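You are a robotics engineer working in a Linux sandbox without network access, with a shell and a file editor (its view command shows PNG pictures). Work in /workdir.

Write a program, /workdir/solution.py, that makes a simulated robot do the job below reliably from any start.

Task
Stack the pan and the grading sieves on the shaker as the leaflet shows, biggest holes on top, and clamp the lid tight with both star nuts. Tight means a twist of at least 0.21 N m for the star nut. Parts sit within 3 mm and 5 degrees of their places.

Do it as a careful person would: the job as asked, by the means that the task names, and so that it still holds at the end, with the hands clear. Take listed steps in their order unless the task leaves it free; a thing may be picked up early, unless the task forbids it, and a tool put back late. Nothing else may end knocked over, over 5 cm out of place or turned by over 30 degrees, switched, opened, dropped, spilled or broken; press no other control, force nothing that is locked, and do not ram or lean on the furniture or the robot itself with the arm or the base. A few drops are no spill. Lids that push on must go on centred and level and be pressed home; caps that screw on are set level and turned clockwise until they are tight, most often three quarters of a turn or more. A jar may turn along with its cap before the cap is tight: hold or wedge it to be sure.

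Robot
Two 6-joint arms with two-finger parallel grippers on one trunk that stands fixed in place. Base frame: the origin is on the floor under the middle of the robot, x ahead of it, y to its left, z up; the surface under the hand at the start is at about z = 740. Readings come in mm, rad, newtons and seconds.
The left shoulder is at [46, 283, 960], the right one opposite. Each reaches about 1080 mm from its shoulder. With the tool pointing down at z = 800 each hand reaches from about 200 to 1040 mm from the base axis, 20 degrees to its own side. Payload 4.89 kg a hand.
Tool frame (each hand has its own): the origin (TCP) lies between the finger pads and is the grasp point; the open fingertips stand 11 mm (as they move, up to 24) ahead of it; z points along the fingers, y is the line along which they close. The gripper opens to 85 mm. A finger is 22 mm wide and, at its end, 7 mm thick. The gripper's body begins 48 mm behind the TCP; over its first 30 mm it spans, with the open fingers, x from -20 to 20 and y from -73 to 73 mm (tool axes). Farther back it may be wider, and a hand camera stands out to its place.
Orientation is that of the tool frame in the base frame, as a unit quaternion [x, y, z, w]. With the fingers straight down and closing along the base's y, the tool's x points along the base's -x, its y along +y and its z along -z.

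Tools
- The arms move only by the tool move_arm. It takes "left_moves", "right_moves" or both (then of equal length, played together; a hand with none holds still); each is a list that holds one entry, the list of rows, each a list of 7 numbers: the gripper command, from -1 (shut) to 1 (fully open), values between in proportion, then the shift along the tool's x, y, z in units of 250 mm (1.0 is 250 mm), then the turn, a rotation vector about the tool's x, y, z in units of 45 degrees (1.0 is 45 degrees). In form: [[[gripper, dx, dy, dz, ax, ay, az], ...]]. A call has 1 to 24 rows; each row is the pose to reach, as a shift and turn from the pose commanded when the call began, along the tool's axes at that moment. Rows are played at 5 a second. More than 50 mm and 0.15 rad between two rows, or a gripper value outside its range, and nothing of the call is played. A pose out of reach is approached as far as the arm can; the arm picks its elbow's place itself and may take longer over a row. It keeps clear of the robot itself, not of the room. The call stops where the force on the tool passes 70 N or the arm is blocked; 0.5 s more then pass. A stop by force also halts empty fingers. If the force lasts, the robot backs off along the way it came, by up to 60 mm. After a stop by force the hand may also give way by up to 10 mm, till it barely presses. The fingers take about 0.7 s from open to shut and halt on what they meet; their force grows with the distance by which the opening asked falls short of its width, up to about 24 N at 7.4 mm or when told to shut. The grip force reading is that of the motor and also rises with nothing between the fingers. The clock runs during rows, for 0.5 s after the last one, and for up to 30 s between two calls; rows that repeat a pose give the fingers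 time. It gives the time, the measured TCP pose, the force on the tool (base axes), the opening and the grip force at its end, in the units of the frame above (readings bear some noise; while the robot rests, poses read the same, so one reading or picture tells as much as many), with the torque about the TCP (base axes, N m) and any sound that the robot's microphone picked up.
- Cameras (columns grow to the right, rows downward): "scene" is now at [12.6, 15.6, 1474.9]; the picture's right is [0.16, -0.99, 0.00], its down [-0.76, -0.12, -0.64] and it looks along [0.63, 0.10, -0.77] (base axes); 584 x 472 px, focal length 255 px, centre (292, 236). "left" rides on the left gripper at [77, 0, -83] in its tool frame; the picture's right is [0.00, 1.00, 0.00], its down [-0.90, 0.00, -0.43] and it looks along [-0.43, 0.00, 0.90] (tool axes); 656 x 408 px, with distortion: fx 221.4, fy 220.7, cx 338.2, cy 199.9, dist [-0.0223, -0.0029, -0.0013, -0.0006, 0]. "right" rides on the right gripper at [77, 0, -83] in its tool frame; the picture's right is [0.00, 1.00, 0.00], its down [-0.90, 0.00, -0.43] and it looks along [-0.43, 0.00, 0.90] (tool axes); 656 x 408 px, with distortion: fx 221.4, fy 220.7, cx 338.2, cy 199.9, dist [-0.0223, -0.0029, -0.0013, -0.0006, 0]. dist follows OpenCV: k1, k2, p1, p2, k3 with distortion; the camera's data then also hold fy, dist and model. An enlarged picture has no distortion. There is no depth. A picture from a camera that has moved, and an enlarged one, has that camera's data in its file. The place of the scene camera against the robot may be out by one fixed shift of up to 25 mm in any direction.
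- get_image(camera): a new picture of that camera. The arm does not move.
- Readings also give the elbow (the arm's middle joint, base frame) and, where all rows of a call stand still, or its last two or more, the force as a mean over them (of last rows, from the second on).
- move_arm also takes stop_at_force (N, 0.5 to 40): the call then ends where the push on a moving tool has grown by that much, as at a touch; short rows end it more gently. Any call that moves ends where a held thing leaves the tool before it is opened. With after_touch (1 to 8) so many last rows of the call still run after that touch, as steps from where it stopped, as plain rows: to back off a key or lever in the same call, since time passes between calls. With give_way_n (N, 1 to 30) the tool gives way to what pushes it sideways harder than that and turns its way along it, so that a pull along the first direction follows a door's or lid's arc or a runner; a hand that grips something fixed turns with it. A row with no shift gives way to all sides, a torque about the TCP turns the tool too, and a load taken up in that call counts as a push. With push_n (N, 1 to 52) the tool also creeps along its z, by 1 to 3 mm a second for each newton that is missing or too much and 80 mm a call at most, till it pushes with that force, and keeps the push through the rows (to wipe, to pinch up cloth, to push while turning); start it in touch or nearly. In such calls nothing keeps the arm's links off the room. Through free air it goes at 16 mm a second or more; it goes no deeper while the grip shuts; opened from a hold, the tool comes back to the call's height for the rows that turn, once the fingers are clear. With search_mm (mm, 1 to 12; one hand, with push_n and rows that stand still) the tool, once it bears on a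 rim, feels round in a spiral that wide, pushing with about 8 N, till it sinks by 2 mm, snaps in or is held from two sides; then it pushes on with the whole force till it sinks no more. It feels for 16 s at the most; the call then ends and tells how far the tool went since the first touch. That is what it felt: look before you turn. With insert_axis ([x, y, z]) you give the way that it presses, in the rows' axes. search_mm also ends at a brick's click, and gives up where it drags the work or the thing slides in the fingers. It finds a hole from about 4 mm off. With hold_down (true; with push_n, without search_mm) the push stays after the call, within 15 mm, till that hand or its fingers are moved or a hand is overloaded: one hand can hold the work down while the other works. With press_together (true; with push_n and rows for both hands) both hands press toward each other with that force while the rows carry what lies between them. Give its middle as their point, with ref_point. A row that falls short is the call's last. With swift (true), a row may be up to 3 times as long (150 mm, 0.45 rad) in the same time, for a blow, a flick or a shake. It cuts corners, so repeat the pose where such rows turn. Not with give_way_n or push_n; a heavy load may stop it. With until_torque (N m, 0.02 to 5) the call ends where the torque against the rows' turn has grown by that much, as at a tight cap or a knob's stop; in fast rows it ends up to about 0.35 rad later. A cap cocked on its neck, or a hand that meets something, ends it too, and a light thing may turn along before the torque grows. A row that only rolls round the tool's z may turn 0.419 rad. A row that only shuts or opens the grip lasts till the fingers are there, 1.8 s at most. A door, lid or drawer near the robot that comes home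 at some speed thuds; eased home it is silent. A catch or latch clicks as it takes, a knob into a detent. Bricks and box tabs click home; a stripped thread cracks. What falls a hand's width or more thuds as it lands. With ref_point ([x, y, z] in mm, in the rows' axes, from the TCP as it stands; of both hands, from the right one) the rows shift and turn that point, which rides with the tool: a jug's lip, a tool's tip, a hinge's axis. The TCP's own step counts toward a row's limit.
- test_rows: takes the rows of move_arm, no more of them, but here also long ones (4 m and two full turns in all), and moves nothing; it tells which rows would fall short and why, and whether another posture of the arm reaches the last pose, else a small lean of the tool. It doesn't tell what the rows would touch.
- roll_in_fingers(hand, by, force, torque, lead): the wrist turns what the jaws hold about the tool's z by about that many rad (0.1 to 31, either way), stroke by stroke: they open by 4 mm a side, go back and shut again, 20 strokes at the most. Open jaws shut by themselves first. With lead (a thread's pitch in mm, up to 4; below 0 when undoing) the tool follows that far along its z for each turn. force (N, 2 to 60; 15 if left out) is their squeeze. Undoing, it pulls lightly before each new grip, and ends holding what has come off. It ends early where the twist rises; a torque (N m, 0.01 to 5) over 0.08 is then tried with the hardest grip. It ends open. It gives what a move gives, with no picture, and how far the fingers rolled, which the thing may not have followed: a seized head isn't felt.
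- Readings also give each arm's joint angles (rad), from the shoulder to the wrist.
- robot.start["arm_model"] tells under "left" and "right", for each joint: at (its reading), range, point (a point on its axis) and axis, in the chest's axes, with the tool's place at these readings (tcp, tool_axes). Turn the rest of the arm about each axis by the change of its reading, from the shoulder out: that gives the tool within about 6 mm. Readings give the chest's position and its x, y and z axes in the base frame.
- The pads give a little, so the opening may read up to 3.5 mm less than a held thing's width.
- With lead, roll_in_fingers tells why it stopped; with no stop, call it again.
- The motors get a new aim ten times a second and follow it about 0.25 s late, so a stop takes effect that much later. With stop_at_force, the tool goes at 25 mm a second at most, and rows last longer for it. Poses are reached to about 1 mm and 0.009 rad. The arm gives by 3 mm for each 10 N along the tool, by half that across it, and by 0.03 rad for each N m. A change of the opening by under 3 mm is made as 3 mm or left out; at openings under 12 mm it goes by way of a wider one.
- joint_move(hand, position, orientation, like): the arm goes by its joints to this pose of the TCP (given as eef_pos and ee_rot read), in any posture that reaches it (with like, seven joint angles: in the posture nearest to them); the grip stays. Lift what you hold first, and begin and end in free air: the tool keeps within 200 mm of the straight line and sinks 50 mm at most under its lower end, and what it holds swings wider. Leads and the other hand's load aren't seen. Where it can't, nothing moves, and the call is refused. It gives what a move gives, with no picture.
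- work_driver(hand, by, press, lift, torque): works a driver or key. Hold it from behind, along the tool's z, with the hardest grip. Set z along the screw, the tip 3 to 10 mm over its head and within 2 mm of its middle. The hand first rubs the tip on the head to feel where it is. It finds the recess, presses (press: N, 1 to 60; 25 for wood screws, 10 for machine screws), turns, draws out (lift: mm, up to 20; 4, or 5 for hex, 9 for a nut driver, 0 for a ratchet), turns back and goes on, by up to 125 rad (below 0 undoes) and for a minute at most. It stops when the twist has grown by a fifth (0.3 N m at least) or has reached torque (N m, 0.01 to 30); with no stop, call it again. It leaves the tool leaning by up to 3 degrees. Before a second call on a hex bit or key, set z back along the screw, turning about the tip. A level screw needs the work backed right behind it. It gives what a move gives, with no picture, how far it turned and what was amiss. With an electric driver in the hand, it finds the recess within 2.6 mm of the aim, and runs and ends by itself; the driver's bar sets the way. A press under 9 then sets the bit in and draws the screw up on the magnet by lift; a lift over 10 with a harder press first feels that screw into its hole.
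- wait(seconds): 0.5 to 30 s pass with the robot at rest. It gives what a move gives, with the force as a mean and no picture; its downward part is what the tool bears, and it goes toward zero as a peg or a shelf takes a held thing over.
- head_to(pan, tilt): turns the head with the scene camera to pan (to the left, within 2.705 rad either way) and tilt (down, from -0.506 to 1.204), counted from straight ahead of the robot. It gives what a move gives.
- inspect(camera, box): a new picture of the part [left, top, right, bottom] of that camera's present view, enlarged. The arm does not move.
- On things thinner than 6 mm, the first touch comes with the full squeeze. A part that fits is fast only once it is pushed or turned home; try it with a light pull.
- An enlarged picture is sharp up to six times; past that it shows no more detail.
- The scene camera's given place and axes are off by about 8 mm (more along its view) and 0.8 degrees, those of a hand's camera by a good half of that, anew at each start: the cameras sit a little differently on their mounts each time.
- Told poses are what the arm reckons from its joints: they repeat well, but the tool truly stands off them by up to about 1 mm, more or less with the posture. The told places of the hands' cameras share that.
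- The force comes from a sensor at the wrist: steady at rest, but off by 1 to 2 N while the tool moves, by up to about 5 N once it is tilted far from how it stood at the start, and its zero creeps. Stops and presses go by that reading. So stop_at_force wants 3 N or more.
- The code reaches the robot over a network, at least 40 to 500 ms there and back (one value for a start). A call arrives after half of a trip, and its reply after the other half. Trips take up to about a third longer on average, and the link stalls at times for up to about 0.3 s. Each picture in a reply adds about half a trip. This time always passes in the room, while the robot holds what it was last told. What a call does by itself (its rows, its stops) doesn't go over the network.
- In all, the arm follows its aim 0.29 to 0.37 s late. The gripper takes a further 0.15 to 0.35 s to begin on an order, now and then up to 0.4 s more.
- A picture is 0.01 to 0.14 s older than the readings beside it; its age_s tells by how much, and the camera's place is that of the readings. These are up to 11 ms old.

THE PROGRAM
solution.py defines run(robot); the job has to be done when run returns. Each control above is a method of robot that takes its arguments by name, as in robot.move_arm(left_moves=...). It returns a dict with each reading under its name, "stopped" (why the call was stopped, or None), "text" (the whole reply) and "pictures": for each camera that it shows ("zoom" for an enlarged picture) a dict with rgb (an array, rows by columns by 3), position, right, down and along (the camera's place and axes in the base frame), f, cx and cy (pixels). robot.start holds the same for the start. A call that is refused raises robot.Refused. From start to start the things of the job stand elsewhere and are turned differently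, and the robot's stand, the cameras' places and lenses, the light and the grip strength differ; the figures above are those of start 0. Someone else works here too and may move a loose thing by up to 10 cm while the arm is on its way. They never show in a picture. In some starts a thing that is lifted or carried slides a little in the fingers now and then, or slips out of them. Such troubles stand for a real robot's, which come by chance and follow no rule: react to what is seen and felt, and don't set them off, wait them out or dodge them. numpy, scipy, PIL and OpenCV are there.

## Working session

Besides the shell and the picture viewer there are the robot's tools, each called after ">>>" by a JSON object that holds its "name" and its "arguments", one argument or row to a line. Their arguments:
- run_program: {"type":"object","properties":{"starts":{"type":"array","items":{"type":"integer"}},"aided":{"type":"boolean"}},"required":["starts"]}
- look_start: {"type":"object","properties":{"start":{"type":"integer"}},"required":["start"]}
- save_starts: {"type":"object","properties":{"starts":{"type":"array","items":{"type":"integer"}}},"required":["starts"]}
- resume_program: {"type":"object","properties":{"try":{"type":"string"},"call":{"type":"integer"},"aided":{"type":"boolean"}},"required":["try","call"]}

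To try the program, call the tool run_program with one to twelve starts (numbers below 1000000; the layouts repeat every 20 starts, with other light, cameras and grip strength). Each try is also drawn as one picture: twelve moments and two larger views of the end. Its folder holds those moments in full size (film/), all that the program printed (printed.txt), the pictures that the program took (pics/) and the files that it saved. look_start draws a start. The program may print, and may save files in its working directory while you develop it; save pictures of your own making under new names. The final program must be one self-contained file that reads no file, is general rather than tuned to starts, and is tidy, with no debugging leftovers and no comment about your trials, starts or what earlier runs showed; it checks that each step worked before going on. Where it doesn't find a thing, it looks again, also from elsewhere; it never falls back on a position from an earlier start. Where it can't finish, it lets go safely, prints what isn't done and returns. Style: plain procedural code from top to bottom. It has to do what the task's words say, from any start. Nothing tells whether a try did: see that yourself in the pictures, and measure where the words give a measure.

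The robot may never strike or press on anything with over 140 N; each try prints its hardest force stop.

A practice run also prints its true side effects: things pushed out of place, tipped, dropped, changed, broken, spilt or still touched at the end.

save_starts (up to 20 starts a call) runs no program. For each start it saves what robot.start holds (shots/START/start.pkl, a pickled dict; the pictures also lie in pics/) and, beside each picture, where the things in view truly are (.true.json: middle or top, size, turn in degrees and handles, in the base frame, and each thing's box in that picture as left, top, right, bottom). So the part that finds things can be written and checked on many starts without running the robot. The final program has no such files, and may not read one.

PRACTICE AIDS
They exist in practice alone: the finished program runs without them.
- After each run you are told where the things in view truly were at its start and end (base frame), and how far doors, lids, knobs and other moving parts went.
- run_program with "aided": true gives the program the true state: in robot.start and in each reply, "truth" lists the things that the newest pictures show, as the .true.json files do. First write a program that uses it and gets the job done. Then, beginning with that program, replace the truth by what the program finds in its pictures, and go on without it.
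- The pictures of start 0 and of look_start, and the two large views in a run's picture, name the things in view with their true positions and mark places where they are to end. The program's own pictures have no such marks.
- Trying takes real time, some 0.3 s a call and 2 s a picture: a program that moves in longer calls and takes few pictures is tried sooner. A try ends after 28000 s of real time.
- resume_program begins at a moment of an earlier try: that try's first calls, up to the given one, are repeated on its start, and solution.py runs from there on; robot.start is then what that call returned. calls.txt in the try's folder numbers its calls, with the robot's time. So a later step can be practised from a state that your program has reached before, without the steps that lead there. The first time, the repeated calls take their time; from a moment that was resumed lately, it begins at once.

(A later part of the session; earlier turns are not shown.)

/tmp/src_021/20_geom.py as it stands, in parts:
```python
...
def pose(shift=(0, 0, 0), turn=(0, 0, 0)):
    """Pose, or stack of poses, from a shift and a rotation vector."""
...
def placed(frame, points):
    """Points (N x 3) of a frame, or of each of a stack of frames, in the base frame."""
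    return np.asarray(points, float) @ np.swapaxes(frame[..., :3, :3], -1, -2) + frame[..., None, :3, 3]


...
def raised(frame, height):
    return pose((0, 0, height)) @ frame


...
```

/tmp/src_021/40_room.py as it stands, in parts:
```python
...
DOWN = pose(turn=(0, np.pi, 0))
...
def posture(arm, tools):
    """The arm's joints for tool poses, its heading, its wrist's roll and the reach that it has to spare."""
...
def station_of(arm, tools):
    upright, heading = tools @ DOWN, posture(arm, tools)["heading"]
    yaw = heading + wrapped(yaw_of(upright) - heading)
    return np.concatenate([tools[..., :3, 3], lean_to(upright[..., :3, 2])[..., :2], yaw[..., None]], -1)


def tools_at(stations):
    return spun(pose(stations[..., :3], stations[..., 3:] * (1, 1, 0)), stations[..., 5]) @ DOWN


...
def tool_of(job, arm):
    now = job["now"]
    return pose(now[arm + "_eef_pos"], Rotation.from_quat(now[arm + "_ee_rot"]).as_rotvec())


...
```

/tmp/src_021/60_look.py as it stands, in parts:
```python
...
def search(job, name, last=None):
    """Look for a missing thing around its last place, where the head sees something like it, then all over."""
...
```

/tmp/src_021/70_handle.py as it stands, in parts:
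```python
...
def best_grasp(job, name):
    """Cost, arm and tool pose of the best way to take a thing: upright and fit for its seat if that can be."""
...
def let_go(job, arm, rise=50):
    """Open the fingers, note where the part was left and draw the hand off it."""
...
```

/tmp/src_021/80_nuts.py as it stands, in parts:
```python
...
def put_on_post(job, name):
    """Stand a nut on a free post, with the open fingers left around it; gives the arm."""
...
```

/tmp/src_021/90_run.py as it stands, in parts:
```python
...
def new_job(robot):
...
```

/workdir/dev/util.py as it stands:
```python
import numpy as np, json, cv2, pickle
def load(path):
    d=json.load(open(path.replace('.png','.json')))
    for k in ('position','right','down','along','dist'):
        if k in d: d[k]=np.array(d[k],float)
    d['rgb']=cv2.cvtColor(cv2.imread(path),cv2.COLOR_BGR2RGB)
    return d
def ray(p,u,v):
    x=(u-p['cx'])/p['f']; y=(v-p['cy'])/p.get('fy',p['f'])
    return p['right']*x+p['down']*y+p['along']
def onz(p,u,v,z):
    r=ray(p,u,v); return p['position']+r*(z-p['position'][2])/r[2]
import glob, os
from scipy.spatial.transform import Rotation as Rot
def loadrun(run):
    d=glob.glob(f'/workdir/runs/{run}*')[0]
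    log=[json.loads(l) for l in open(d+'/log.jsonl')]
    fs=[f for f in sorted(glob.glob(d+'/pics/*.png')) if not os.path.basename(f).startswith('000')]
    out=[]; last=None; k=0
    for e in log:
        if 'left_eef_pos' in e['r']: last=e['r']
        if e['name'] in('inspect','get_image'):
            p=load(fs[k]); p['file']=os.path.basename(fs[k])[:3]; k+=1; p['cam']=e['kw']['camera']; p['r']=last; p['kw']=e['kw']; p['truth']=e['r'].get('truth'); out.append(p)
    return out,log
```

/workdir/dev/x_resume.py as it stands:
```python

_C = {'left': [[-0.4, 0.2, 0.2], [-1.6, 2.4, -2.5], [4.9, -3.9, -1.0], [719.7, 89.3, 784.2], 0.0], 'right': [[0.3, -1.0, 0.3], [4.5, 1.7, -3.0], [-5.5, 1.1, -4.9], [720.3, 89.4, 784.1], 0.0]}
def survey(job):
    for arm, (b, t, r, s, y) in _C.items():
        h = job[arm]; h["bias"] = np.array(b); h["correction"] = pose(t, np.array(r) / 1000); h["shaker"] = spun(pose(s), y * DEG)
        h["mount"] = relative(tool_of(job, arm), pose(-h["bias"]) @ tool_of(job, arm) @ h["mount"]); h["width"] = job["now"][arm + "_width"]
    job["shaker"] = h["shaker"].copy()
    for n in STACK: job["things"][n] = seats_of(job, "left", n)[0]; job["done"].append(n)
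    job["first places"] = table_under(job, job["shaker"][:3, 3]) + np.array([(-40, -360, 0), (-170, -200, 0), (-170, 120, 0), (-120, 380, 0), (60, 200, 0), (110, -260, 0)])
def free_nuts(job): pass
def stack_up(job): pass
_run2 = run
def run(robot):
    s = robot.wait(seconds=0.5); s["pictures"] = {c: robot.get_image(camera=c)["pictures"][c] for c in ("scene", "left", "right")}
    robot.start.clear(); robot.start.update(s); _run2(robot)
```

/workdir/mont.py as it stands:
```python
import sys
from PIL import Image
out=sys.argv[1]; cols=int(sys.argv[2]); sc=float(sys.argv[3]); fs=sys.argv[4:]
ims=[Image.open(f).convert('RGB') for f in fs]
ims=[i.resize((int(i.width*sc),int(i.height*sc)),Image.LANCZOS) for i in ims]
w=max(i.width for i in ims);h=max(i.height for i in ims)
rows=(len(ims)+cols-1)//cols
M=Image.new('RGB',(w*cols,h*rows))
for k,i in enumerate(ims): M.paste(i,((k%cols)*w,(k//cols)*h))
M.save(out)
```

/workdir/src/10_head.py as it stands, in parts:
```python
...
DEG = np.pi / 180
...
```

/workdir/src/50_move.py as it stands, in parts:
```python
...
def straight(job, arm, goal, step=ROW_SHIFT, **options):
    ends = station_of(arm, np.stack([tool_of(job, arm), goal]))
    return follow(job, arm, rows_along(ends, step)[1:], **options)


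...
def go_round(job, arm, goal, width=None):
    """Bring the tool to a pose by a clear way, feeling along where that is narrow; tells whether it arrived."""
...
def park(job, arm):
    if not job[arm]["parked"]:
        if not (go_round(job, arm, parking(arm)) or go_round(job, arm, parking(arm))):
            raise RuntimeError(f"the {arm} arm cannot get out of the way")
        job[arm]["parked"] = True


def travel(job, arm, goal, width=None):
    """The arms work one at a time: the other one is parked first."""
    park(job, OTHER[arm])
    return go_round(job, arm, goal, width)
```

```bash
cd /workdir && cat runs/025_start58/trace.txt | cut -c1-220 | head -80; sed -n 185,260p runs/025_start58/calls.txt | cut -c1-200; sed -n 185,215p runs/021_start58/calls.txt | cut -c1-200
```

```text
 395.0 #0 new_job (<<run_path>._Log object at 0x7fde56d781a0>) ->   
 395.0 #0 > put_down ( right)
 395.0 #0  > set_aside ( right)
 399.3 #1   travel ( right <[550.3 -57.3 837.1] y15.0 t0.0>) -> True  
 399.3 #2   fit_thing (first nut) -> (<[540.6 -59.  814.4] y14.2 t4.2> 0.28) TRUE [598.0, 33.0] [740.0, 760.0] y-53.0 t0 
 399.3 #2   fit_thing (first nut) -> (<[541.9 -57.2 816.8] y-9.1 t48.8> 0.87) TRUE [598.0, 33.0] [740.0, 760.0] y-53.0 t0 
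 399.3 #2   check_hold ( right) -> True <[ 8.6  1.7 20.3] y23.9 t48.8> 
 403.5 #4   ! stopped stopped in row 5 (right hand): the force on the tool changed by as much as was asked; the 
 409.1 #6  set_aside ( right) -> None  
 409.1 #6 put_down ( right) -> None  
 409.1 #6 > bring_in ( first nut)
 409.1 #6  best_grasp ( first nut) -> (14.44 right <[550.1 -57.4 773.8] y45.1 t0.2>)  
 412.0 #7  travel ( right <[550.1 -57.4 843.8] y45.1 t0.2> 44) -> True  
 412.0 #8  guesses [(0.5, 550, -57, 746)]
 412.0 #9  fit_lying (first nut) -> (<[556.6 -45.8 768.2] y-166.9 t70.5> 0.39) TRUE [598.0, 33.0] [740.0, 760.0] y-53.0 t0 cpu 4.6
 412.0 #9  locate ( right first nut) -> False  cpu 4.7
 412.0 #9  > search ( first nut [550.1 -57.3 746.8])
 423.1 #10   travel ( right <[ 550.9  -54.4 1049. ] y-103.5 t0.0> 30) -> True  
 423.1 #11   guesses [(0.5, 550, -57, 746)]
 423.1 #12   fit_lying (first nut) -> (<[569.5 -61.6 762.4] y-129.9 t89.9> 0.36) TRUE [598.0, 33.0] [740.0, 760.0] y-53.0 t0 cpu 4.6
 423.1 #12   locate ( right first nut) -> False  cpu 4.9
 439.6 #16   travel ( left <[ 915.6  160.6 1023.7] y123.3 t24.0> 30) -> True  
 439.6 #17   guesses [(0.5, 550, -57, 746), (0.18, 805, 57, 740)]
 439.6 #18   fit_lying (first nut) -> (<[550.1 -57.3 746.8] y15.1 t0.2> 0.00) TRUE [598.0, 33.0] [740.0, 760.0] y-53.0 t0 
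 439.6 #19   fit_lying (first nut) -> (<[792.5  53.5 777.7] y-3.7 t71.8> 0.45) TRUE [721.0, 90.0] [784.0, 818.0] y-27.0 t0 cpu 4.4
 439.6 #19   locate ( left first nut) -> False  cpu 5.2
 447.6 #20   travel ( left <[ 915.6  160.6 1023.7] y123.3 t24.0> 30) -> True  
 447.6 #21   guesses [(0.5, 550, -57, 746), (0.19, 805, 57, 740)]
 447.6 #22   fit_lying (first nut) -> (<[550.1 -57.3 746.8] y15.1 t0.2> 0.00) TRUE [598.0, 33.0] [740.0, 760.0] y-53.0 t0 
 447.6 #23   fit_lying (first nut) -> (<[792.6  54.6 778.7] y-7.1 t71.4> 0.46) TRUE [721.0, 90.0] [784.0, 818.0] y-27.0 t0 cpu 4.5
 447.6 #23   locate ( left first nut) -> False  cpu 5.3
 457.6 #24   travel ( left <[ 501.9  216.1 1049.3] y115.5 t0.0> 30) -> True  
 457.6 #25   guesses [(0.5, 550, -57, 746), (0.1, 643, 83, 740)]
 457.6 #26   fit_lying (first nut) -> (<[550.1 -57.3 746.8] y15.1 t0.2> 0.00) TRUE [598.0, 33.0] [740.0, 760.0] y-53.0 t0 
 457.6 #27   fit_lying (first nut) -> (<[652.9  80.  760.1] y134.7 t76.0> 0.53) TRUE [721.0, 90.0] [784.0, 818.0] y-27.0 t0 cpu 4.1
 457.6 #27   locate ( left first nut) -> False  cpu 4.9
 466.7 #28   travel ( left <[ 792.3  206.4 1049.3] y123.9 t0.0> 30) -> True  
 466.7 #29   guesses [(0.5, 550, -57, 746), (0.28, 564, 19, 740), (0.24, 711, 85, 961), (0.23, 804, 58, 740), (0.17, 507, -10, 740)]
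 466.7 #30   fit_lying (first nut) -> (<[557.6 -59.2 746.8] y30.2 t0.2> 0.12) TRUE [598.0, 33.0] [740.0, 760.0] y-53.0 t0 cpu 4.1
 466.7 #31   fit_lying (first nut) -> (<[574.   14.9 739.9] y6.5 t0.1> 0.16) TRUE [598.0, 33.0] [740.0, 760.0] y-53.0 t0 cpu 4.4
 466.7 #32   fit_lying (first nut) -> (<[707.   77.5 974.6] y101.2 t76.5> 0.40) TRUE [720.0, 89.0] [952.0, 993.0] y-90.0 t0 cpu 4.3
 466.7 #33   fit_lying (first nut) -> (<[782.3  53.8 740.4] y1.3 t84.9> 0.62) TRUE [721.0, 90.0] [784.0, 818.0] y-27.0 t0 cpu 4.7
 466.7 #33   locate ( left first nut) -> False  cpu 17.9
 489.1 #34   travel ( left <[ 723.2  467.3 1049.3] y144.3 t0.0> 30) -> True  
 489.1 #35   guesses [(0.5, 550, -57, 746), (0.13, 1004, 591, 740), (0.13, 455, 753, 740), (0.11, 662, 753, 740)]
 489.1 #36   fit_lying (first nut) -> (<[550.1 -57.3 746.8] y15.1 t0.2> 0.00) TRUE [598.0, 33.0] [740.0, 760.0] y-53.0 t0 
 489.1 #37   fit_lying (first nut) -> (<[1017.3  594.2  741.1] y177.2 t61.3> 0.48) TRUE [1047.0, 347.0] [740.0, 1005.0] y-88.0 t0 cpu 4.4
 489.1 #38   fit_lying (first nut) -> (<[450.6 745.5 734.5] y18.3 t21.6> 0.52) TRUE [721.0, 90.0] [784.0, 818.0] y-27.0 t0 cpu 1.1
 489.1 #39   fit_lying (first nut) -> (<[662.3 753.4 740.1] y0.0 t0.0> 0.00) TRUE [1047.0, 347.0] [740.0, 1005.0] y-88.0 t0 
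 489.1 #39   locate ( left first nut) -> False  cpu 6.8
 508.0 #41   travel ( right <[ 500.8  -37.6 1049. ] y-99.2 t0.0> 30) -> True  
 508.0 #42   guesses [(0.5, 550, -57, 746)]
 508.0 #43   fit_lying (first nut) -> (<[530.6 -63.3 762. ] y-2.5 t87.0> 0.37) TRUE [598.0, 33.0] [740.0, 760.0] y-53.0 t0 cpu 4.5
 508.0 #43   locate ( right first nut) -> False  cpu 4.9
 516.5 #44   travel ( right <[ 791.5  -27.8 1049. ] y-111.9 t0.0> 30) -> True  
 516.5 #45   guesses [(0.5, 550, -57, 746), (0.32, 588, 148, 740), (0.24, 804, 55, 740), (0.17, 714, 91, 961), (0.14, 1044, -235, 784)]
 516.5 #46   fit_lying (first nut) -> (<[554.4 -56.8 770.6] y3.6 t58.0> 0.43) TRUE [598.0, 33.0] [740.0, 760.0] y-53.0 t0 cpu 4.7
 516.5 #47   fit_lying (first nut) -> (<[593.1 153.5 740.2] y-7.7 t0.1> 0.21) TRUE [598.0, 33.0] [740.0, 760.0] y-53.0 t0 cpu 4.2
 516.5 #48   fit_lying (first nut) -> (<[782.6  61.1 740.7] y-19.8 t84.7> 0.65) TRUE [721.0, 90.0] [784.0, 818.0] y-27.0 t0 cpu 4.5
 516.5 #49   fit_lying (first nut) -> (<[697.6  94.5 966.5] y15.4 t74.1> 0.40) TRUE [720.0, 89.0] [952.0, 993.0] y-90.0 t0 cpu 4.6
 516.5 #49   locate ( right first nut) -> False  cpu 18.4
 539.3 #50   travel ( right <[ 722.3 -288.3 1049. ] y-128.9 t0.0> 30) -> True  
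 539.3 #51   guesses [(0.5, 550, -57, 746), (0.34, 551, -573, 740), (0.19, 521, -615, 740), (0.14, 1040, -375, 784), (0.11, 722, -576, 740)]
 539.3 #52   fit_lying (first nut) -> (<[532.5 -46.6 770.6] y-42.3 t58.1> 0.30) TRUE [598.0, 33.0] [740.0, 760.0] y-53.0 t0 cpu 4.4
 539.3 #53   fit_lying (first nut) -> (<[ 538.1 -567.7  755.7] y8.2 t90.0> 0.54) TRUE [598.0, 33.0] [740.0, 760.0] y-53.0 t0 cpu 3.3
 539.3 #54   fit_lying (first nut) -> (<[ 532.1 -611.5  755.6] y148.3 t89.4> 0.43) TRUE [598.0, 33.0] [740.0, 760.0] y-53.0 t0 cpu 3.2
 539.3 #55   fit_lying (first nut) -> (<[1036.2 -378.4  808.2] y126.2 t87.4> 0.42) TRUE [721.0, 90.0] [784.0, 818.0] y-27.0 t0 cpu 4.5
 539.3 #55   locate ( right first nut) -> False  cpu 15.9
185 376.9 s move_arm
186 377.2 s get_image
187 377.8 s inspect
188 383.3 s move_arm
189 386.1 s move_arm
190 388.2 s move_arm
191 390.4 s move_arm
192 393.7 s move_arm
193 395.0 s wait
194 395.4 s get_image
195 395.9 s get_image
196 396.4 s get_image
197 399.3 s move_arm
198 399.6 s inspect
199 403.5 s move_arm
200 405.3 s move_arm
201 407.3 s move_arm
202 409.1 s move_arm
203 412.0 s move_arm
204 412.3 s get_image
205 412.9 s inspect
206 423.1 s move_arm
207 423.5 s get_image
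208 424.2 s inspect
209 433.3 s move_arm
210 433.6 s inspect
211 434.1 s inspect
212 439.6 s move_arm
213 439.9 s get_image
214 440.6 s get_image
215 441.6 s inspect
216 447.6 s move_arm
217 448.0 s get_image
218 448.7 s get_image
219 449.7 s inspect
220 457.6 s move_arm
221 458.0 s get_image
222 458.8 s get_image
223 459.8 s inspect
224 466.7 s move_arm
225 467.0 s get_image
226 467.8 s inspect
227 472.4 s inspect
228 477.1 s inspect
229 481.8 s inspect
230 489.1 s move_arm
231 489.5 s get_image
232 490.2 s get_image
233 491.2 s inspect
234 496.0 s inspect
235 497.6 s inspect
236 503.8 s move_arm
237 508.0 s move_arm
238 508.4 s get_image
239 509.1 s inspect
240 516.5 s move_arm
241 516.9 s get_image
242 517.6 s inspect
243 522.6 s inspect
244 527.2 s inspect
245 532.1 s inspect
246 539.3 s move_arm
247 539.6 s get_image
248 540.5 s inspect
249 545.3 s inspect
250 549.1 s inspect
251 552.8 s inspect
252 562.4 s move_arm
185 376.9 s move_arm
186 377.2 s get_image
187 377.8 s inspect
188 383.3 s move_arm
189 386.1 s move_arm
190 388.2 s move_arm
191 390.4 s move_arm
192 392.4 s move_arm
193 394.6 s move_arm
194 396.4 s move_arm
195 396.7 s get_image
196 397.6 s inspect
197 404.7 s move_arm
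198 408.8 s move_arm
199 413.1 s move_arm
```

View /workdir/runs/025_start58/film.png

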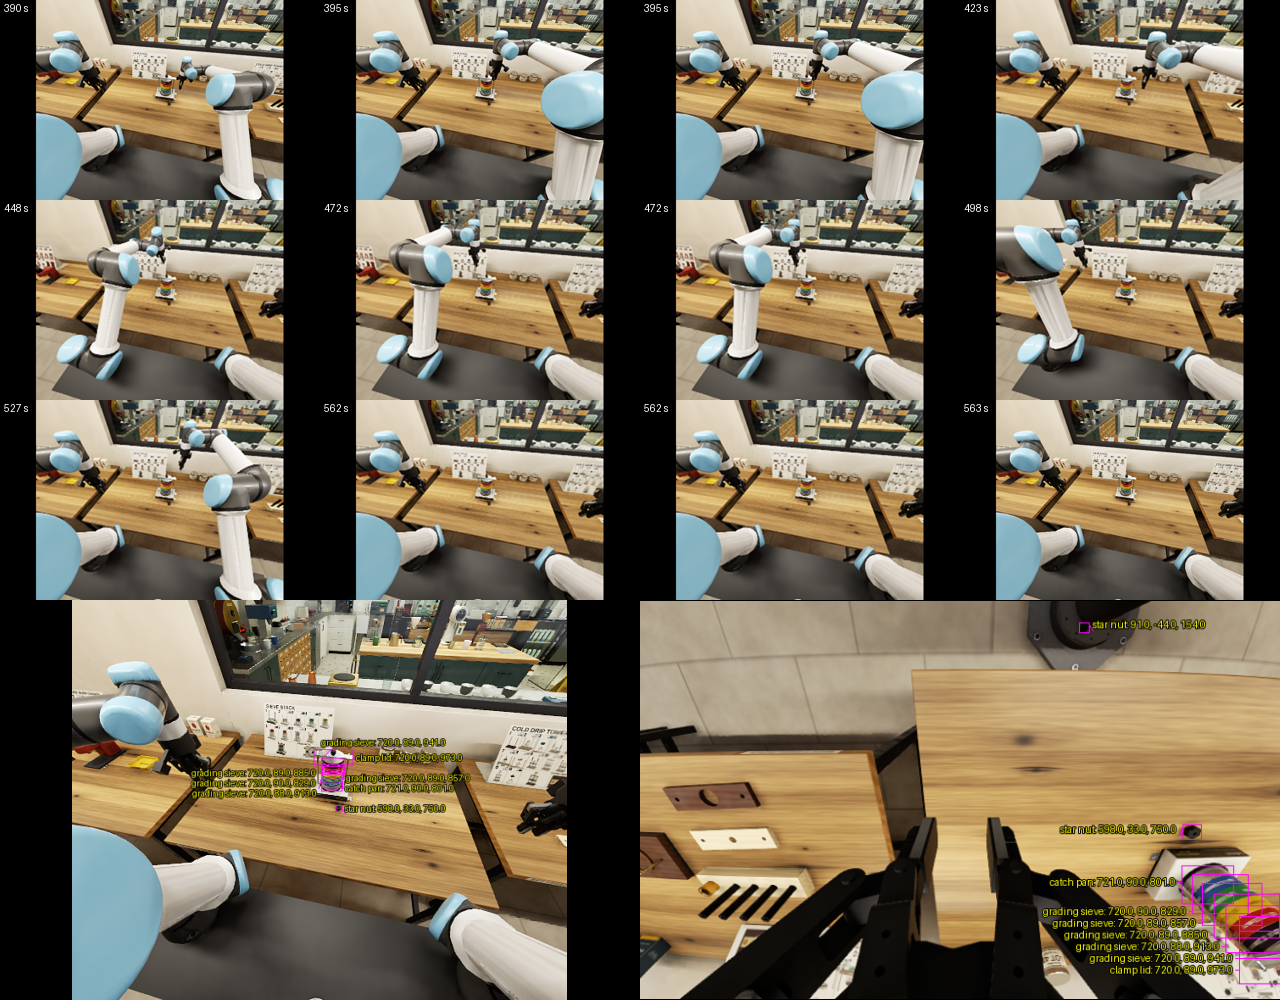

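```bash
cd /workdir && ls runs/025_start58/pics | head -30; ls runs/021_start58/pics | tail -30; python3 dev/lg.py 025_start58 2>/dev/null | head -20; cat dev/lg.py
```

```text
233_scene.json
233_scene.png
234_left.json
234_left.png
235_right.json
235_right.png
237_zoom.json
237_zoom.png
243_right.json
243_right.png
244_zoom.json
244_zoom.png
247_right.json
247_right.png
248_zoom.json
248_zoom.png
250_zoom.json
250_zoom.png
251_zoom.json
251_zoom.png
253_left.json
253_left.png
254_left.json
254_left.png
255_zoom.json
255_zoom.png
258_left.json
258_left.png
259_left.json
259_left.png
186_zoom.json
186_zoom.png
189_left.json
189_left.png
190_zoom.json
190_zoom.png
197_zoom.json
197_zoom.png
199_zoom.json
199_zoom.png
204_zoom.json
204_zoom.png
207_zoom.json
207_zoom.png
210_right.json
210_right.png
211_zoom.json
211_zoom.png
219_right.json
219_right.png
220_zoom.json
220_zoom.png
223_right.json
223_right.png
224_zoom.json
224_zoom.png
232_right.json
232_right.png
233_zoom.json
233_zoom.png
import sys,json,glob,numpy as np
d=sorted(glob.glob(f'/workdir/runs/{sys.argv[1]}*'))[0]; R=[tuple(map(int,a.split('-'))) for a in sys.argv[2:]]
for l in open(d+'/log.jsonl'):
    e=json.loads(l); r=e['r']; kw=e['kw']
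    if any(a<=e['n']<=b for a,b in R) and e['name']=='move_arm':
        h='left' if 'left_moves' in kw else 'right'; rows=np.array(kw.pop(h+'_moves')[0]); x=rows[-1]
        print(e['n'],r['time_s'],h[0],len(rows),'dz%.1f rz%.2f'%(x[3]*250,x[6]*np.pi/4),*kw.values(),'|',*r[h+'_eef_pos'],'q',r[h+'_joint angles'][6],'F',*r[h+'_ft_force'],'T',r[h+'_ft_torque'][2],'w',r[h+'_width'],'STOP' if r['stopped'] else '')
```

```bash
cd /workdir && python3 dev/lg.py 025_start58 0-12; python3 mont.py /tmp/a.png 3 0.7 runs/025_start58/pics/235_right.png runs/025_start58/pics/237_zoom.png runs/025_start58/pics/243_right.png runs/021_start58/pics/223_right.png runs/021_start58/pics/224_zoom.png runs/021_start58/pics/232_right.png
```

```text
1 399.3 r 9 dz189.4 rz0.79 | 550.1 -56.6 837.1 q 0.157 F 0.6 -0.6 -0.7 T -0.01 w 31.4 
3 403.5 r 10 dz62.0 rz-0.40 | 541.2 -61.3 774.9 q -0.265 F 1.3 -0.7 1.6 T 0.1 w 31.4 
4 405.3 r 8 dz11.4 rz0.00 4 | 541.4 -61.2 766.8 q -0.264 F 0.7 -0.5 3.7 T 0.03 w 31.4 STOP
5 407.3 r 3 dz0.0 rz0.00 | 541.4 -61.2 767.0 q -0.264 F 0.6 -1.1 3.6 T 0.05 w 40.3 
6 409.1 r 4 dz-46.0 rz-0.00 | 541.7 -61.0 836.8 q -0.264 F 1.6 -1.6 2.4 T 0.14 w 40.3 
7 412.0 r 9 dz2.3 rz-0.10 | 550.4 -57.2 844.1 q -0.368 F 0.9 -0.6 -1.2 T -0.02 w 44.5 
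10 423.1 r 23 dz-204.9 rz2.59 | 550.9 -55.1 1049.0 q 2.222 F 0.5 -1.0 -0.3 T -0.02 w 30.4 
```

View /tmp/a.png

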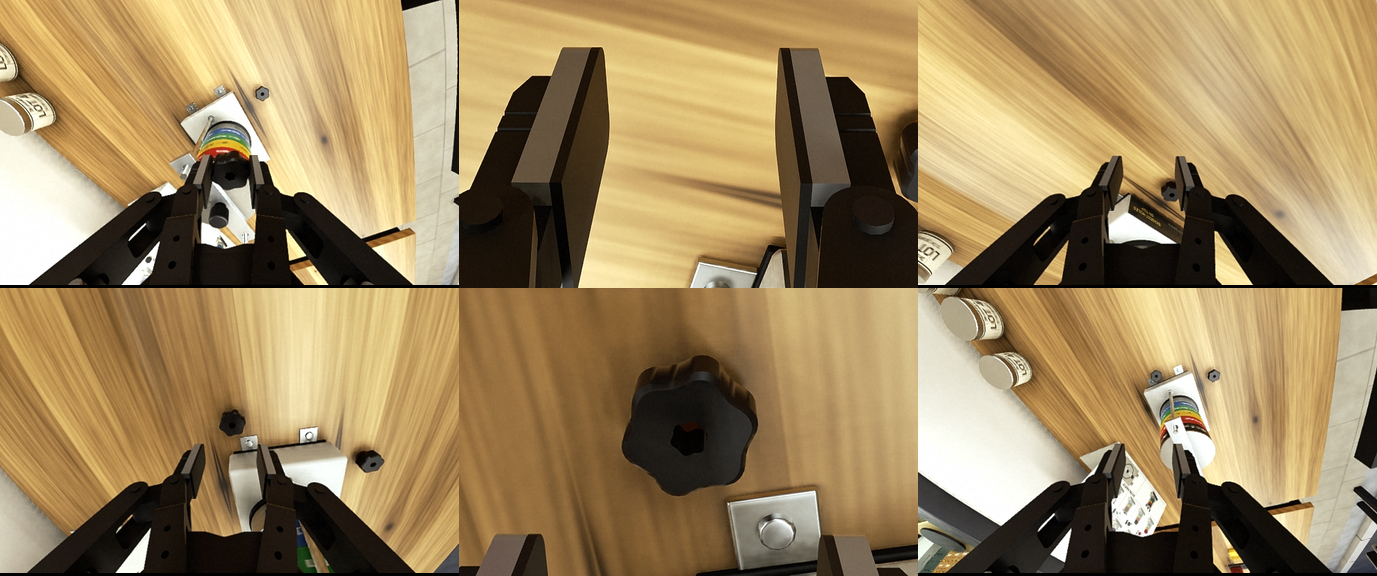

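```bash
cd /workdir && cat > dev/x_slipped.py <<'E'

def stack_up(job):
    job["things"]["second nut"] = pose((598, 33, 740)); job["left"]["parked"] = True
    job["right"]["width"] = 0
    job["things"]["first nut"] = pose((742, -28, 746)); job["fetching at"] = 742
    _, arm, grasp = best_grasp(job, "first nut"); del job["things"]["first nut"]
    job["right"]["held"] = {"name": "first nut", "pose": DOWN @ pose((0, 0, -27))}
    travel(job, "right", raised(grasp, 70))
    straight(job, "right", raised(grasp, -6), step=5, stop_at_force=4)
    let_go(job, "right", 70)
    search(job, "first nut", np.array([742, -28, 740.0]))
def clamp(job): put_on_post(job, "first nut")
E
./build.sh dev/x_resume.py dev/x_slipped.py; cat build.sh; cat runs/021_start63/printed.txt; ls runs/021_start63/pics | grep png | tail -30 | tr '\n' ' '
```

```text
1623 solution.py
#!/bin/sh
cd /workdir; if [ "$1" = final ]; then cat src/*.py > solution.py; else cat src/*.py dev/trace.py "$@" > solution.py; fi; python3 -m py_compile solution.py && wc -l solution.py
Stopped: no hand can take the blue sieve where it lies
Not done: the blue sieve is not in its place.
Not done: the green sieve is not in its place.
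Not done: the yellow sieve is not in its place.
Not done: the red sieve is not in its place.
Not done: the black sieve is not in its place.
Not done: the lid is not in its place.
Not done: the first nut is not in its place.
Not done: the second nut is not in its place.
044_right.png 045_zoom.png 052_zoom.png 055_zoom.png 059_zoom.png 062_zoom.png 065_right.png 066_zoom.png 075_right.png 076_zoom.png 078_right.png 079_zoom.png 082_right.png 083_zoom.png 085_right.png 086_zoom.png 088_right.png 089_zoom.png 092_right.png 093_zoom.png 095_right.png 096_zoom.png 098_right.png 099_zoom.png 102_right.png 103_zoom.png 105_right.png 106_zoom.png 108_right.png 109_zoom.png 
```

>>> {"name": "resume_program", "arguments": {
  "try": "021_start58",
  "call": 192,
  "aided": true
}}

```text
start 58: the program ran to its end; ended at 619 s after 83 calls; force stops 0; side effects: none; picture: runs/026_start58/film.png
truly, at the start (base frame, mm): catch pan middle [684.0, -277.0, 757.0], turned -82.0 degrees; grading sieve middle [784.0, 294.0, 757.0], turned 90.0 degrees; grading sieve middle [545.0, -124.0, 757.0], turned -13.0 degrees; grading sieve middle [600.0, 469.0, 757.0], turned -169.0 degrees; grading sieve middle [831.0, -172.0, 757.0], turned -117.0 degrees; grading sieve middle [552.0, 212.0, 757.0], turned 46.0 degrees; clamp lid middle [810.0, 456.0, 760.0], turned -154.0 degrees; star nut middle [860.0, -30.0, 750.0], turned 0.0 degrees; star nut middle [598.0, 33.0, 750.0], turned -53.0 degrees
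truly, at the end (base frame, mm): catch pan middle [721.0, 90.0, 801.0], turned -27.0 degrees; grading sieve middle [720.0, 90.0, 829.0], turned 79.0 degrees; grading sieve middle [720.0, 89.0, 857.0], turned 18.0 degrees; grading sieve middle [720.0, 89.0, 885.0], turned 129.0 degrees; grading sieve middle [720.0, 89.0, 913.0], turned -101.0 degrees; grading sieve middle [720.0, 90.0, 941.0], turned 16.0 degrees; clamp lid middle [720.0, 91.0, 973.0], turned -91.0 degrees; star nut middle [720.0, 20.0, 987.0], turned 25.0 degrees; star nut middle [598.0, 33.0, 750.0], turned -53.0 degrees
Not done: the first nut is not in its place.
Not done: the second nut is not in its place.
real 320 s, cpu 30 s
```

View /workdir/runs/021_start63/film.png

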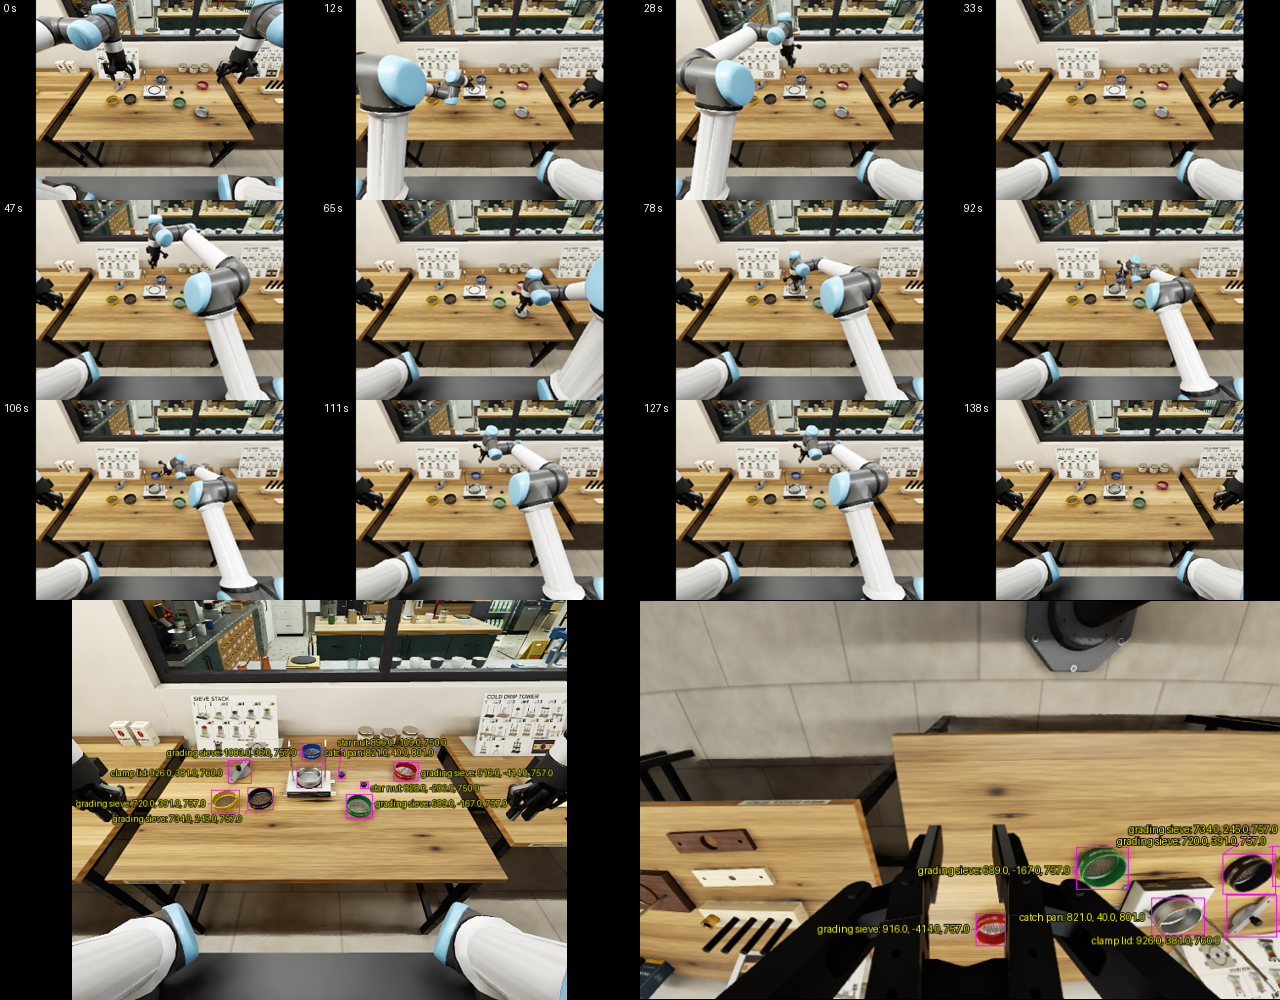

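```bash
cd /workdir && cat runs/026_start58/trace.txt | grep -v "fit_thing" | cut -c1-170 | head -70; cat dev/mock.py
```

```text
 395.0 #0 new_job (<<run_path>._Log object at 0x7f8202abc050>) ->   
 395.0 #0 best_grasp ( first nut) -> (142.44 right <[742.6 -30.2 774.1] y105.0 t8.0>)  
 403.9 #2 travel ( right <[742.6 -30.2 844.1] y105.0 t8.0>) -> True  
 403.9 #3 ! stopped stopped in row 18 (right hand): the force on the tool changed by as much as was asked; the
 412.2 #5 > search ( first nut [742. -28. 740.])
 424.9 #8  travel ( right <[ 743.1  -25.2 1049. ] y-110.1 t0.0> 30) -> True  
 424.9 #9  guesses [(0.71, 741, -23, 740), (0.48, 657, 142, 740), (0.28, 672, 133, 784), (0.22, 804, 55, 740), (0.15, 1041, -233, 784)]
 424.9 #10  fit_lying (first nut) -> (<[739.5 -27.1 739. ] y-14.8 t4.9> 0.84) TRUE [740.0, -26.0] [737.0, 766.0] y46.0 t12 cpu 3.2
 424.9 #10  assign () -> () [('second nut', 0.25)] 
 424.9 #10  locate ( right first nut) -> True  cpu 3.5
 424.9 #10 search ( first nut [742. -28. 740.]) -> None  cpu 3.6
 424.9 #10 > bring_in ( first nut)
 424.9 #10  best_grasp ( first nut) -> (313.67 right <[737.2 -29.1 767. ] y90.5 t8.9>)  
 436.5 #13  ! stopped stopped in row 5 (right hand): the force on the tool changed by as much as was asked; the 
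 440.9 #13  travel ( right <[737.2 -29.1 837. ] y90.5 t8.9> 44) -> False  
 440.9 #13  > search ( first nut [739.5 -27.1 739. ])
 450.6 #16   travel ( right <[ 740.6  -24.3 1049. ] y-110.0 t0.0> 30) -> True  
 450.6 #17   guesses [(0.7, 741, -25, 740), (0.26, 804, 55, 740), (0.25, 663, 136, 740), (0.16, 672, 127, 784), (0.16, 1038, -232, 784)]
 450.6 #18   fit_lying (first nut) -> (<[739.3 -26.8 739.1] y-15.0 t4.0> 0.83) TRUE [740.0, -26.0] [737.0, 766.0] y46.0 t12 cpu 3.2
 450.6 #18   assign () -> () [('second nut', 0.14)] 
 450.6 #18   locate ( right first nut) -> True  cpu 3.6
 450.6 #18  search ( first nut [739.5 -27.1 739. ]) -> None  cpu 3.6
 450.6 #18  best_grasp ( first nut) -> (339.21 right <[736.8 -28.8 767.1] y75.3 t9.5>)  
 461.9 #21  ! stopped stopped in row 4 (right hand): the force on the tool changed by as much as was asked; the 
 466.6 #21  travel ( right <[736.8 -28.8 837.1] y75.3 t9.5> 44) -> False  
 466.6 #21  > search ( first nut [739.3 -26.8 739.1])
 476.0 #24   travel ( right <[ 740.4  -24.  1049. ] y-109.9 t0.0> 30) -> True  
 476.0 #25   guesses [(0.73, 741, -24, 740), (0.29, 663, 137, 740), (0.24, 804, 56, 740), (0.16, 675, 128, 784), (0.15, 1038, -231, 784)]
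 476.0 #26   fit_lying (first nut) -> (<[739.5 -26.8 739.1] y-15.0 t3.8> 0.83) TRUE [740.0, -26.0] [737.0, 766.0] y46.0 t12 cpu 3.4
 476.0 #26   assign () -> () [('second nut', 0.16)] 
 476.0 #26   locate ( right first nut) -> True  cpu 3.7
 476.0 #26  search ( first nut [739.3 -26.8 739.1]) -> None  cpu 3.8
 476.0 #26  best_grasp ( first nut) -> (339.81 right <[738.3 -28.7 767.2] y105.3 t7.5>)  
 488.4 #29  ! stopped stopped in row 4 (right hand): the force on the tool changed by as much as was asked; the 
 491.5 #29  travel ( right <[738.3 -28.7 837.2] y105.3 t7.5> 44) -> False  
 491.5 #29  > search ( first nut [739.5 -26.8 739.1])
 502.7 #32   travel ( right <[ 740.6  -24.  1049. ] y-109.9 t0.0> 30) -> True  
 502.7 #33   guesses [(0.71, 741, -24, 740), (0.33, 663, 140, 740), (0.27, 804, 56, 740), (0.21, 672, 128, 784), (0.16, 1038, -231, 784)]
 502.7 #34   fit_lying (first nut) -> (<[739.4 -26.9 739. ] y-14.9 t3.9> 0.84) TRUE [740.0, -26.0] [737.0, 766.0] y46.0 t12 cpu 3.2
 502.7 #34   assign () -> () [('second nut', 0.18)] 
 502.7 #34   locate ( right first nut) -> True  cpu 3.5
 502.7 #34  search ( first nut [739.5 -26.8 739.1]) -> None  cpu 3.5
 502.7 #34  best_grasp ( first nut) -> (461.87 right <[737.5 -28.9 767.1] y90.3 t8.5>)  
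 514.1 #37  ! stopped stopped in row 5 (right hand): the force on the tool changed by as much as was asked; the 
 518.5 #37  travel ( right <[737.5 -28.9 837.1] y90.3 t8.5> 44) -> False  
 518.5 #37  > search ( first nut [739.4 -26.9 739. ])
 528.0 #40   travel ( right <[ 740.5  -24.  1049. ] y-109.9 t0.0> 30) -> True  
 528.0 #41   guesses [(0.73, 741, -24, 740), (0.25, 660, 137, 740), (0.25, 804, 56, 740), (0.16, 1038, -231, 784), (0.16, 672, 128, 784)]
 528.0 #42   fit_lying (first nut) -> (<[739.5 -26.8 739.2] y-15.0 t4.2> 0.84) TRUE [740.0, -26.0] [737.0, 766.0] y46.0 t12 cpu 3.2
 528.0 #42   assign () -> () [('second nut', 0.14)] 
 528.0 #42   locate ( right first nut) -> True  cpu 3.5
 528.0 #42  search ( first nut [739.4 -26.9 739. ]) -> None  cpu 3.6
 528.0 #42  best_grasp ( first nut) -> (464.44 right <[737.4 -37.3 768.2] y-88.4 t41.7>)  
 535.9 #43  travel ( right <[737.4 -37.3 838.2] y-88.4 t41.7> 44) -> True  
 535.9 #44  guesses [(0.56, 739, -26, 740)]
 535.9 #45  fit_lying (first nut) -> (<[738.6 -25.8 740.2] y-13.9 t0.1> 0.94) TRUE [740.0, -26.0] [737.0, 766.0] y46.0 t12 cpu 3.4
 535.9 #45  assign () -> () [('second nut', 0.32)] 
 535.9 #45  locate ( right first nut) -> True  cpu 3.5
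 535.9 #45  best_grasp ( first nut) -> (455.13 right <[739.1 -28.  768.3] y106.1 t8.0>)  
 535.9 #45  best_grasp ( first nut) -> (455.13 right <[739.1 -28.  768.3] y106.1 t8.0>)  
 550.3 #48  travel ( right <[739.1 -28.  838.3] y106.1 t8.0> 44) -> True  
 550.3 #49  guesses [(0.65, 738, -25, 740), (0.28, 648, -10, 784)]
 550.3 #50  fit_lying (first nut) -> (<[742.3 -25.8 742.1] y-14.1 t11.6> 0.85) TRUE [740.0, -26.0] [737.0, 766.0] y46.0 t12 cpu 3.9
 550.3 #50  assign () -> (second nut) [('second nut', 0.52)] 
 550.3 #50  locate ( right first nut) -> True  cpu 4.0
 550.3 #50  best_grasp ( first nut) -> (382.87 right <[736.1 -28.4 769.5] y76.6 t16.1>)  
 564.8 #54  take ( right first nut <[736.1 -28.4 769.5] y76.6 t16.1>) -> True z 839.8 F [0.5, -1.3, 0.2] T 0.01 w 30.4 26.6 
 575.8 #56  travel ( right <[ 660.3   17.2 1027.2] y90.0 t8.0>) -> True  
 575.8 #57  check_hold ( right) -> True <[ 1.6 -0.4 27.1] y90.5 t8.6> 
 579.2 #60  check_hold ( right) -> True <[ 1.6 -0.4 27.1] y90.4 t8.6> 
"""Planning only: the arm teleports, the truth stands in for the pictures."""
from data import *
import data; G=data.__dict__
SH={}
class Rb:
    Refused=KeyError
    def __init__(s,st): s.start=st; s.now=dict(st); s.t=0; s.bad=[]
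    def move_arm(s,**kw):
        arm='left' if 'left_moves' in kw else 'right'; rows=np.array(kw[arm+'_moves'][0]); assert len(rows)<=24
        d=np.diff(np.vstack([np.zeros(7),rows]),axis=0); assert length(d[:,1:4]).max()*250<=50
        R=Rot.from_rotvec(np.vstack([np.zeros(3),rows[:,4:]])*45*DEG); m=(R[:-1].inv()*R[1:]).magnitude().max()
        assert m<=(.419 if not rows[:,4:6].any() else .15),m
        T=tool_of({'now':s.now},arm)@pose(rows[:,1:4]*250,rows[:,4:]*45*DEG)
        if posture(arm,T)['spare'].min()<-2: s.bad.append(('reach',arm,T[-1,:3,3],posture(arm,T)['spare'].min()))
        w=(rows[-1,0]+1)*42.5
        if w<1: w=3.5 if PARTS[s.cur] is SIEVE else 30
        s.t+=len(rows)*.2+.8; s.slow=getattr(s,'slow',0)+(kw.get('stop_at_force')==8)
        s.now=dict(s.now,**{arm+'_eef_pos':T[-1,:3,3],arm+'_ee_rot':Rot.from_matrix(T[-1,:3,:3]).as_quat(),arm+'_width':w,'stopped':None})
        return s.now
def trial(s,shift=(0,0,0),verbose=False):
    st=pickle.load(open(f'/workdir/shots/{s}/start.pkl','rb')); rb=Rb(st); T=truth(s); ev=[]
    sh=np.mean([spot(rawview(st['pictures'][c]),'shaker',(720,40,740),200)[0][1] for c in('scene',)],0)
    k=[x[0] for c in('left','right') for x in [spot(rawview(st['pictures'][c]),'shaker',sh,60)] if x]
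    sh=np.round(((max(k,key=lambda x:x[0])[1] if k else sh)-[20,40,40])/50)*50+[20,40,40]+shift
    def survey(job):
        job['shaker']=pose(sh+(0,0,44)); job['back']=sh[0]+185
        for a in ARMS: job[a]['shaker']=job['shaker']; park(job,a)
        for a in ARMS: ev.append(sum(go_to_see(job,a,job['shaker'][:3,3],d,l,ARMS[a]*y) for d,l,y,_ in G['RING_VIEWS']))
        job['things']={n:pose(np.add((*t['centre'][:2],740),shift),(0,0,t['yaw']*DEG)) for n,t in zip(STACK+NUTS,T)}
        job['first places']=np.array([f[:3,3] for f in job['things'].values()]); ev.append(int(rb.t))
    def tk(job,arm,name,grasp):
        rb.cur=name; ev.append('%s:%s%s'%(name[:3],arm[0].upper(),'/%d'%round(tilt_of(grasp@DOWN)/DEG) if tilt_of(grasp@DOWN)>.05 else '')); return take(job,arm,name,grasp)
    def sa(job,arm):
        n=job[arm]['held']['name']; set_aside(job,arm); ev.append('aside%s'%(job['things'][n][:2,3]-sh[:2]).round())
    def rt(job,arm,goal,width):
        r=route(job,arm,goal,width)
        if r is None: ev.append('NOROUTE%s'%goal[:3,3].round())
        if verbose: print(arm,job[arm]['held'] and job[arm]['held']['name'],None if r is None else (r*[1,1,1,57,57,57]).round().astype(int).tolist())
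        return r
    def se(job,name,last=None): ev.append('SEARCH'); look_over(job,name,table_under(job,last))
    G.update(survey=survey,locate=lambda *a:True,check_hold=lambda *a:True,sits_right=lambda *a:True,aim_at_post=lambda j,a,s:s,tighten=lambda *a:.33,start_thread=lambda *a:0,close_up=lambda *a:0,fit_thing=lambda v,n,g,*a:(g,1),take=tk,set_aside=sa,route=rt,search=se,print=lambda *a:ev.append(a) if 'holds' not in a[0] and 'Not done' not in a[0] else 0)
    t=time.time(); run(rb); print(s,sh[:2],'%ds cpu %ds'%(rb.t,time.time()-t),*ev,'slow%d'%(rb.slow-2),rb.bad[:3])
if __name__=='__main__':
    for s in (map(int,sys.argv[1:]) if sys.argv[1:] else range(20)): trial(s,verbose=len(sys.argv)==2)
```

```bash
cd /workdir && cat > dev/contact.py <<'E'
from data import *
import json
for l in open('/workdir/runs/026_start58/log.jsonl'):
    e=json.loads(l); r=e['r']
    if e['name']=='move_arm' and r['stopped'] and e['kw'].get('stop_at_force')==8:
        T=tool_of({'now':r},'right'); F=np.array(r['right_ft_force']); M=np.array(r['right_ft_torque'])
        print(e['n'],T[:3,3],station_of('right',T)[3:].round(2),'F',F,'M',M,r['stopped'][60:260])
        Ft=T[:3,:3].T@F; Mt=T[:3,:3].T@M
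        print('   tool F',Ft.round(1),'closest pt',(np.cross(Ft,Mt)/(Ft@Ft)*1000).round())
        pts=np.array([(720,19.4,985),(706,4.4,969),(734,4.4,969)])
        print('   post tip, bar corners in tool:',placed(np.linalg.inv(T),pts).round().tolist())
        print('   joints',[j.round().tolist() for j in posture('right',T)['joints']])
E
cd dev && python3 contact.py; python3 lg.py 026_start58 11-14 19-22
```

```text
13 [733.5 -35.5 879.4] [ 0.13 -0.07  1.35] F [ 0.2 -1.5  0. ] M [ 0.16  0.04 -0.01]  by as much as was asked; the commanded pose now lies on the row's line, as far along as the tool got
   tool F [ 1.4 -0.5 -0.2] closest pt [ -17.  -11. -107.]
   post tip, bar corners in tool: [[-65.0, 21.0, -98.0], [-45.0, 32.0, -86.0], [-51.0, 5.0, -84.0]]
   joints [[716.0, -66.0, 1119.0], [621.0, -97.0, 1108.0], [663.0, -224.0, 1108.0], [327.0, -333.0, 1279.0]]
21 [732.6 -35.6 876.4] [ 0.11 -0.09  1.12] F [-0.3 -1.1  0.6] M [ 0.17 -0.05  0.02]  by as much as was asked; the commanded pose now lies on the row's line, as far along as the tool got
   tool F [ 1.  -0.2 -0.7] closest pt [ -77.   20. -113.]
   post tip, bar corners in tool: [[-59.0, 32.0, -102.0], [-37.0, 38.0, -90.0], [-49.0, 13.0, -87.0]]
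   joints [[710.0, -63.0, 1116.0], [616.0, -94.0, 1104.0], [658.0, -221.0, 1104.0], [326.0, -332.0, 1279.0]]
29 [733.4 -35.9 877.1] [ 0.11 -0.02  1.56] F [ 0.6 -1.   0.6] M [0.12 0.1  0.01]  by as much as was asked; the commanded pose now lies on the row's line, as far along as the tool got
   tool F [ 0.9 -0.6 -0.7] closest pt [ -50.   39. -101.]
   post tip, bar corners in tool: [[-67.0, 12.0, -101.0], [-50.0, 26.0, -87.0], [-50.0, -2.0, -87.0]]
   joints [[728.0, -63.0, 1117.0], [633.0, -94.0, 1112.0], [674.0, -221.0, 1112.0], [334.0, -331.0, 1273.0]]
37 [733.2 -35.7 877.1] [ 0.12 -0.05  1.35] F [ 0.2 -0.7  1.8] M [0.12 0.01 0.01]  by as much as was asked; the commanded pose now lies on the row's line, as far along as the tool got
   tool F [ 0.4 -0.4 -1.9] closest pt [-56.  18. -16.]
   post tip, bar corners in tool: [[-64.0, 22.0, -101.0], [-44.0, 33.0, -88.0], [-50.0, 5.0, -87.0]]
   joints [[720.0, -63.0, 1117.0], [626.0, -94.0, 1108.0], [667.0, -222.0, 1108.0], [330.0, -332.0, 1276.0]]
11 432.9 r 13 dz15.6 rz-1.55 | 726.5 -50.5 1033.3 q 0.702 F -0.1 -0.8 0.1 T 0.01 w 44.5 
12 436.5 r 13 dz83.6 rz-1.28 | 725.8 -50.0 949.8 q -0.592 F 0.6 -0.9 0.4 T 0.01 w 44.5 
13 440.9 r 8 dz114.4 rz-0.67 8 | 733.5 -35.5 879.4 q -1.028 F 0.2 -1.5 0.0 T -0.01 w 44.5 STOP
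14 442.7 r 3 dz-9.8 rz0.24 8 | 739.6 -45.5 888.8 q -0.805 F 0.7 -0.9 0.3 T 0.02 w 30.4 
19 458.5 r 12 dz15.2 rz-1.43 | 724.9 -48.4 1033.3 q 0.819 F 1.2 -0.1 -0.5 T 0.01 w 44.5 
20 461.9 r 12 dz78.9 rz-1.20 | 723.4 -50.7 953.9 q -0.394 F -0.1 -1.8 0.1 T 0.06 w 44.5 
21 466.6 r 7 dz118.6 rz-0.60 8 | 732.6 -35.6 876.4 q -0.798 F -0.3 -1.1 0.6 T 0.02 w 44.5 STOP
22 468.7 r 4 dz-14.6 rz0.34 8 | 741.5 -49.7 890.8 q -0.469 F -0.5 -1.7 0.2 T 0.0 w 30.4 
```

```bash
cd /workdir && cat > dev/x_hull.py <<'E'

def run(robot):
    job = new_job(robot); job["shaker"] = pose((720, 89.7, 784)); arm = "right"
    park(job, "left")
    for yaw in (90, 60, 30, 0, -30, -60, 120):
        out = []
        at = lambda r, d: tools_at(np.array([720, 19.7 - 4 - r, 985 - d, 0, 0, yaw * DEG]))
        far = 105 if yaw < -20 else 80
        if not go_round(job, arm, at(far, -40), 44): print("no way", yaw); continue
        for d in (40, 65, 80, 92, 105, 125, 150, 175):
            straight(job, arm, at(far, d), stop_at_force=4)
            if not straight(job, arm, at(15, d), step=1.5, stop_at_force=3):
                out.append((d, round(15.7 - tool_of(job, arm)[1, 3], 1), job["now"][arm + "_ft_force"][1]))
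            else: out.append((d, None))
            straight(job, arm, at(far, d))
        straight(job, arm, at(far, -40))
        print(yaw, "toward post, tool axes:", (tool_of(job, arm)[:3, :3].T @ (0, 1, 0)).round(2), *out)
E
./build.sh dev/x_hull.py
```

```text
1613 solution.py
```

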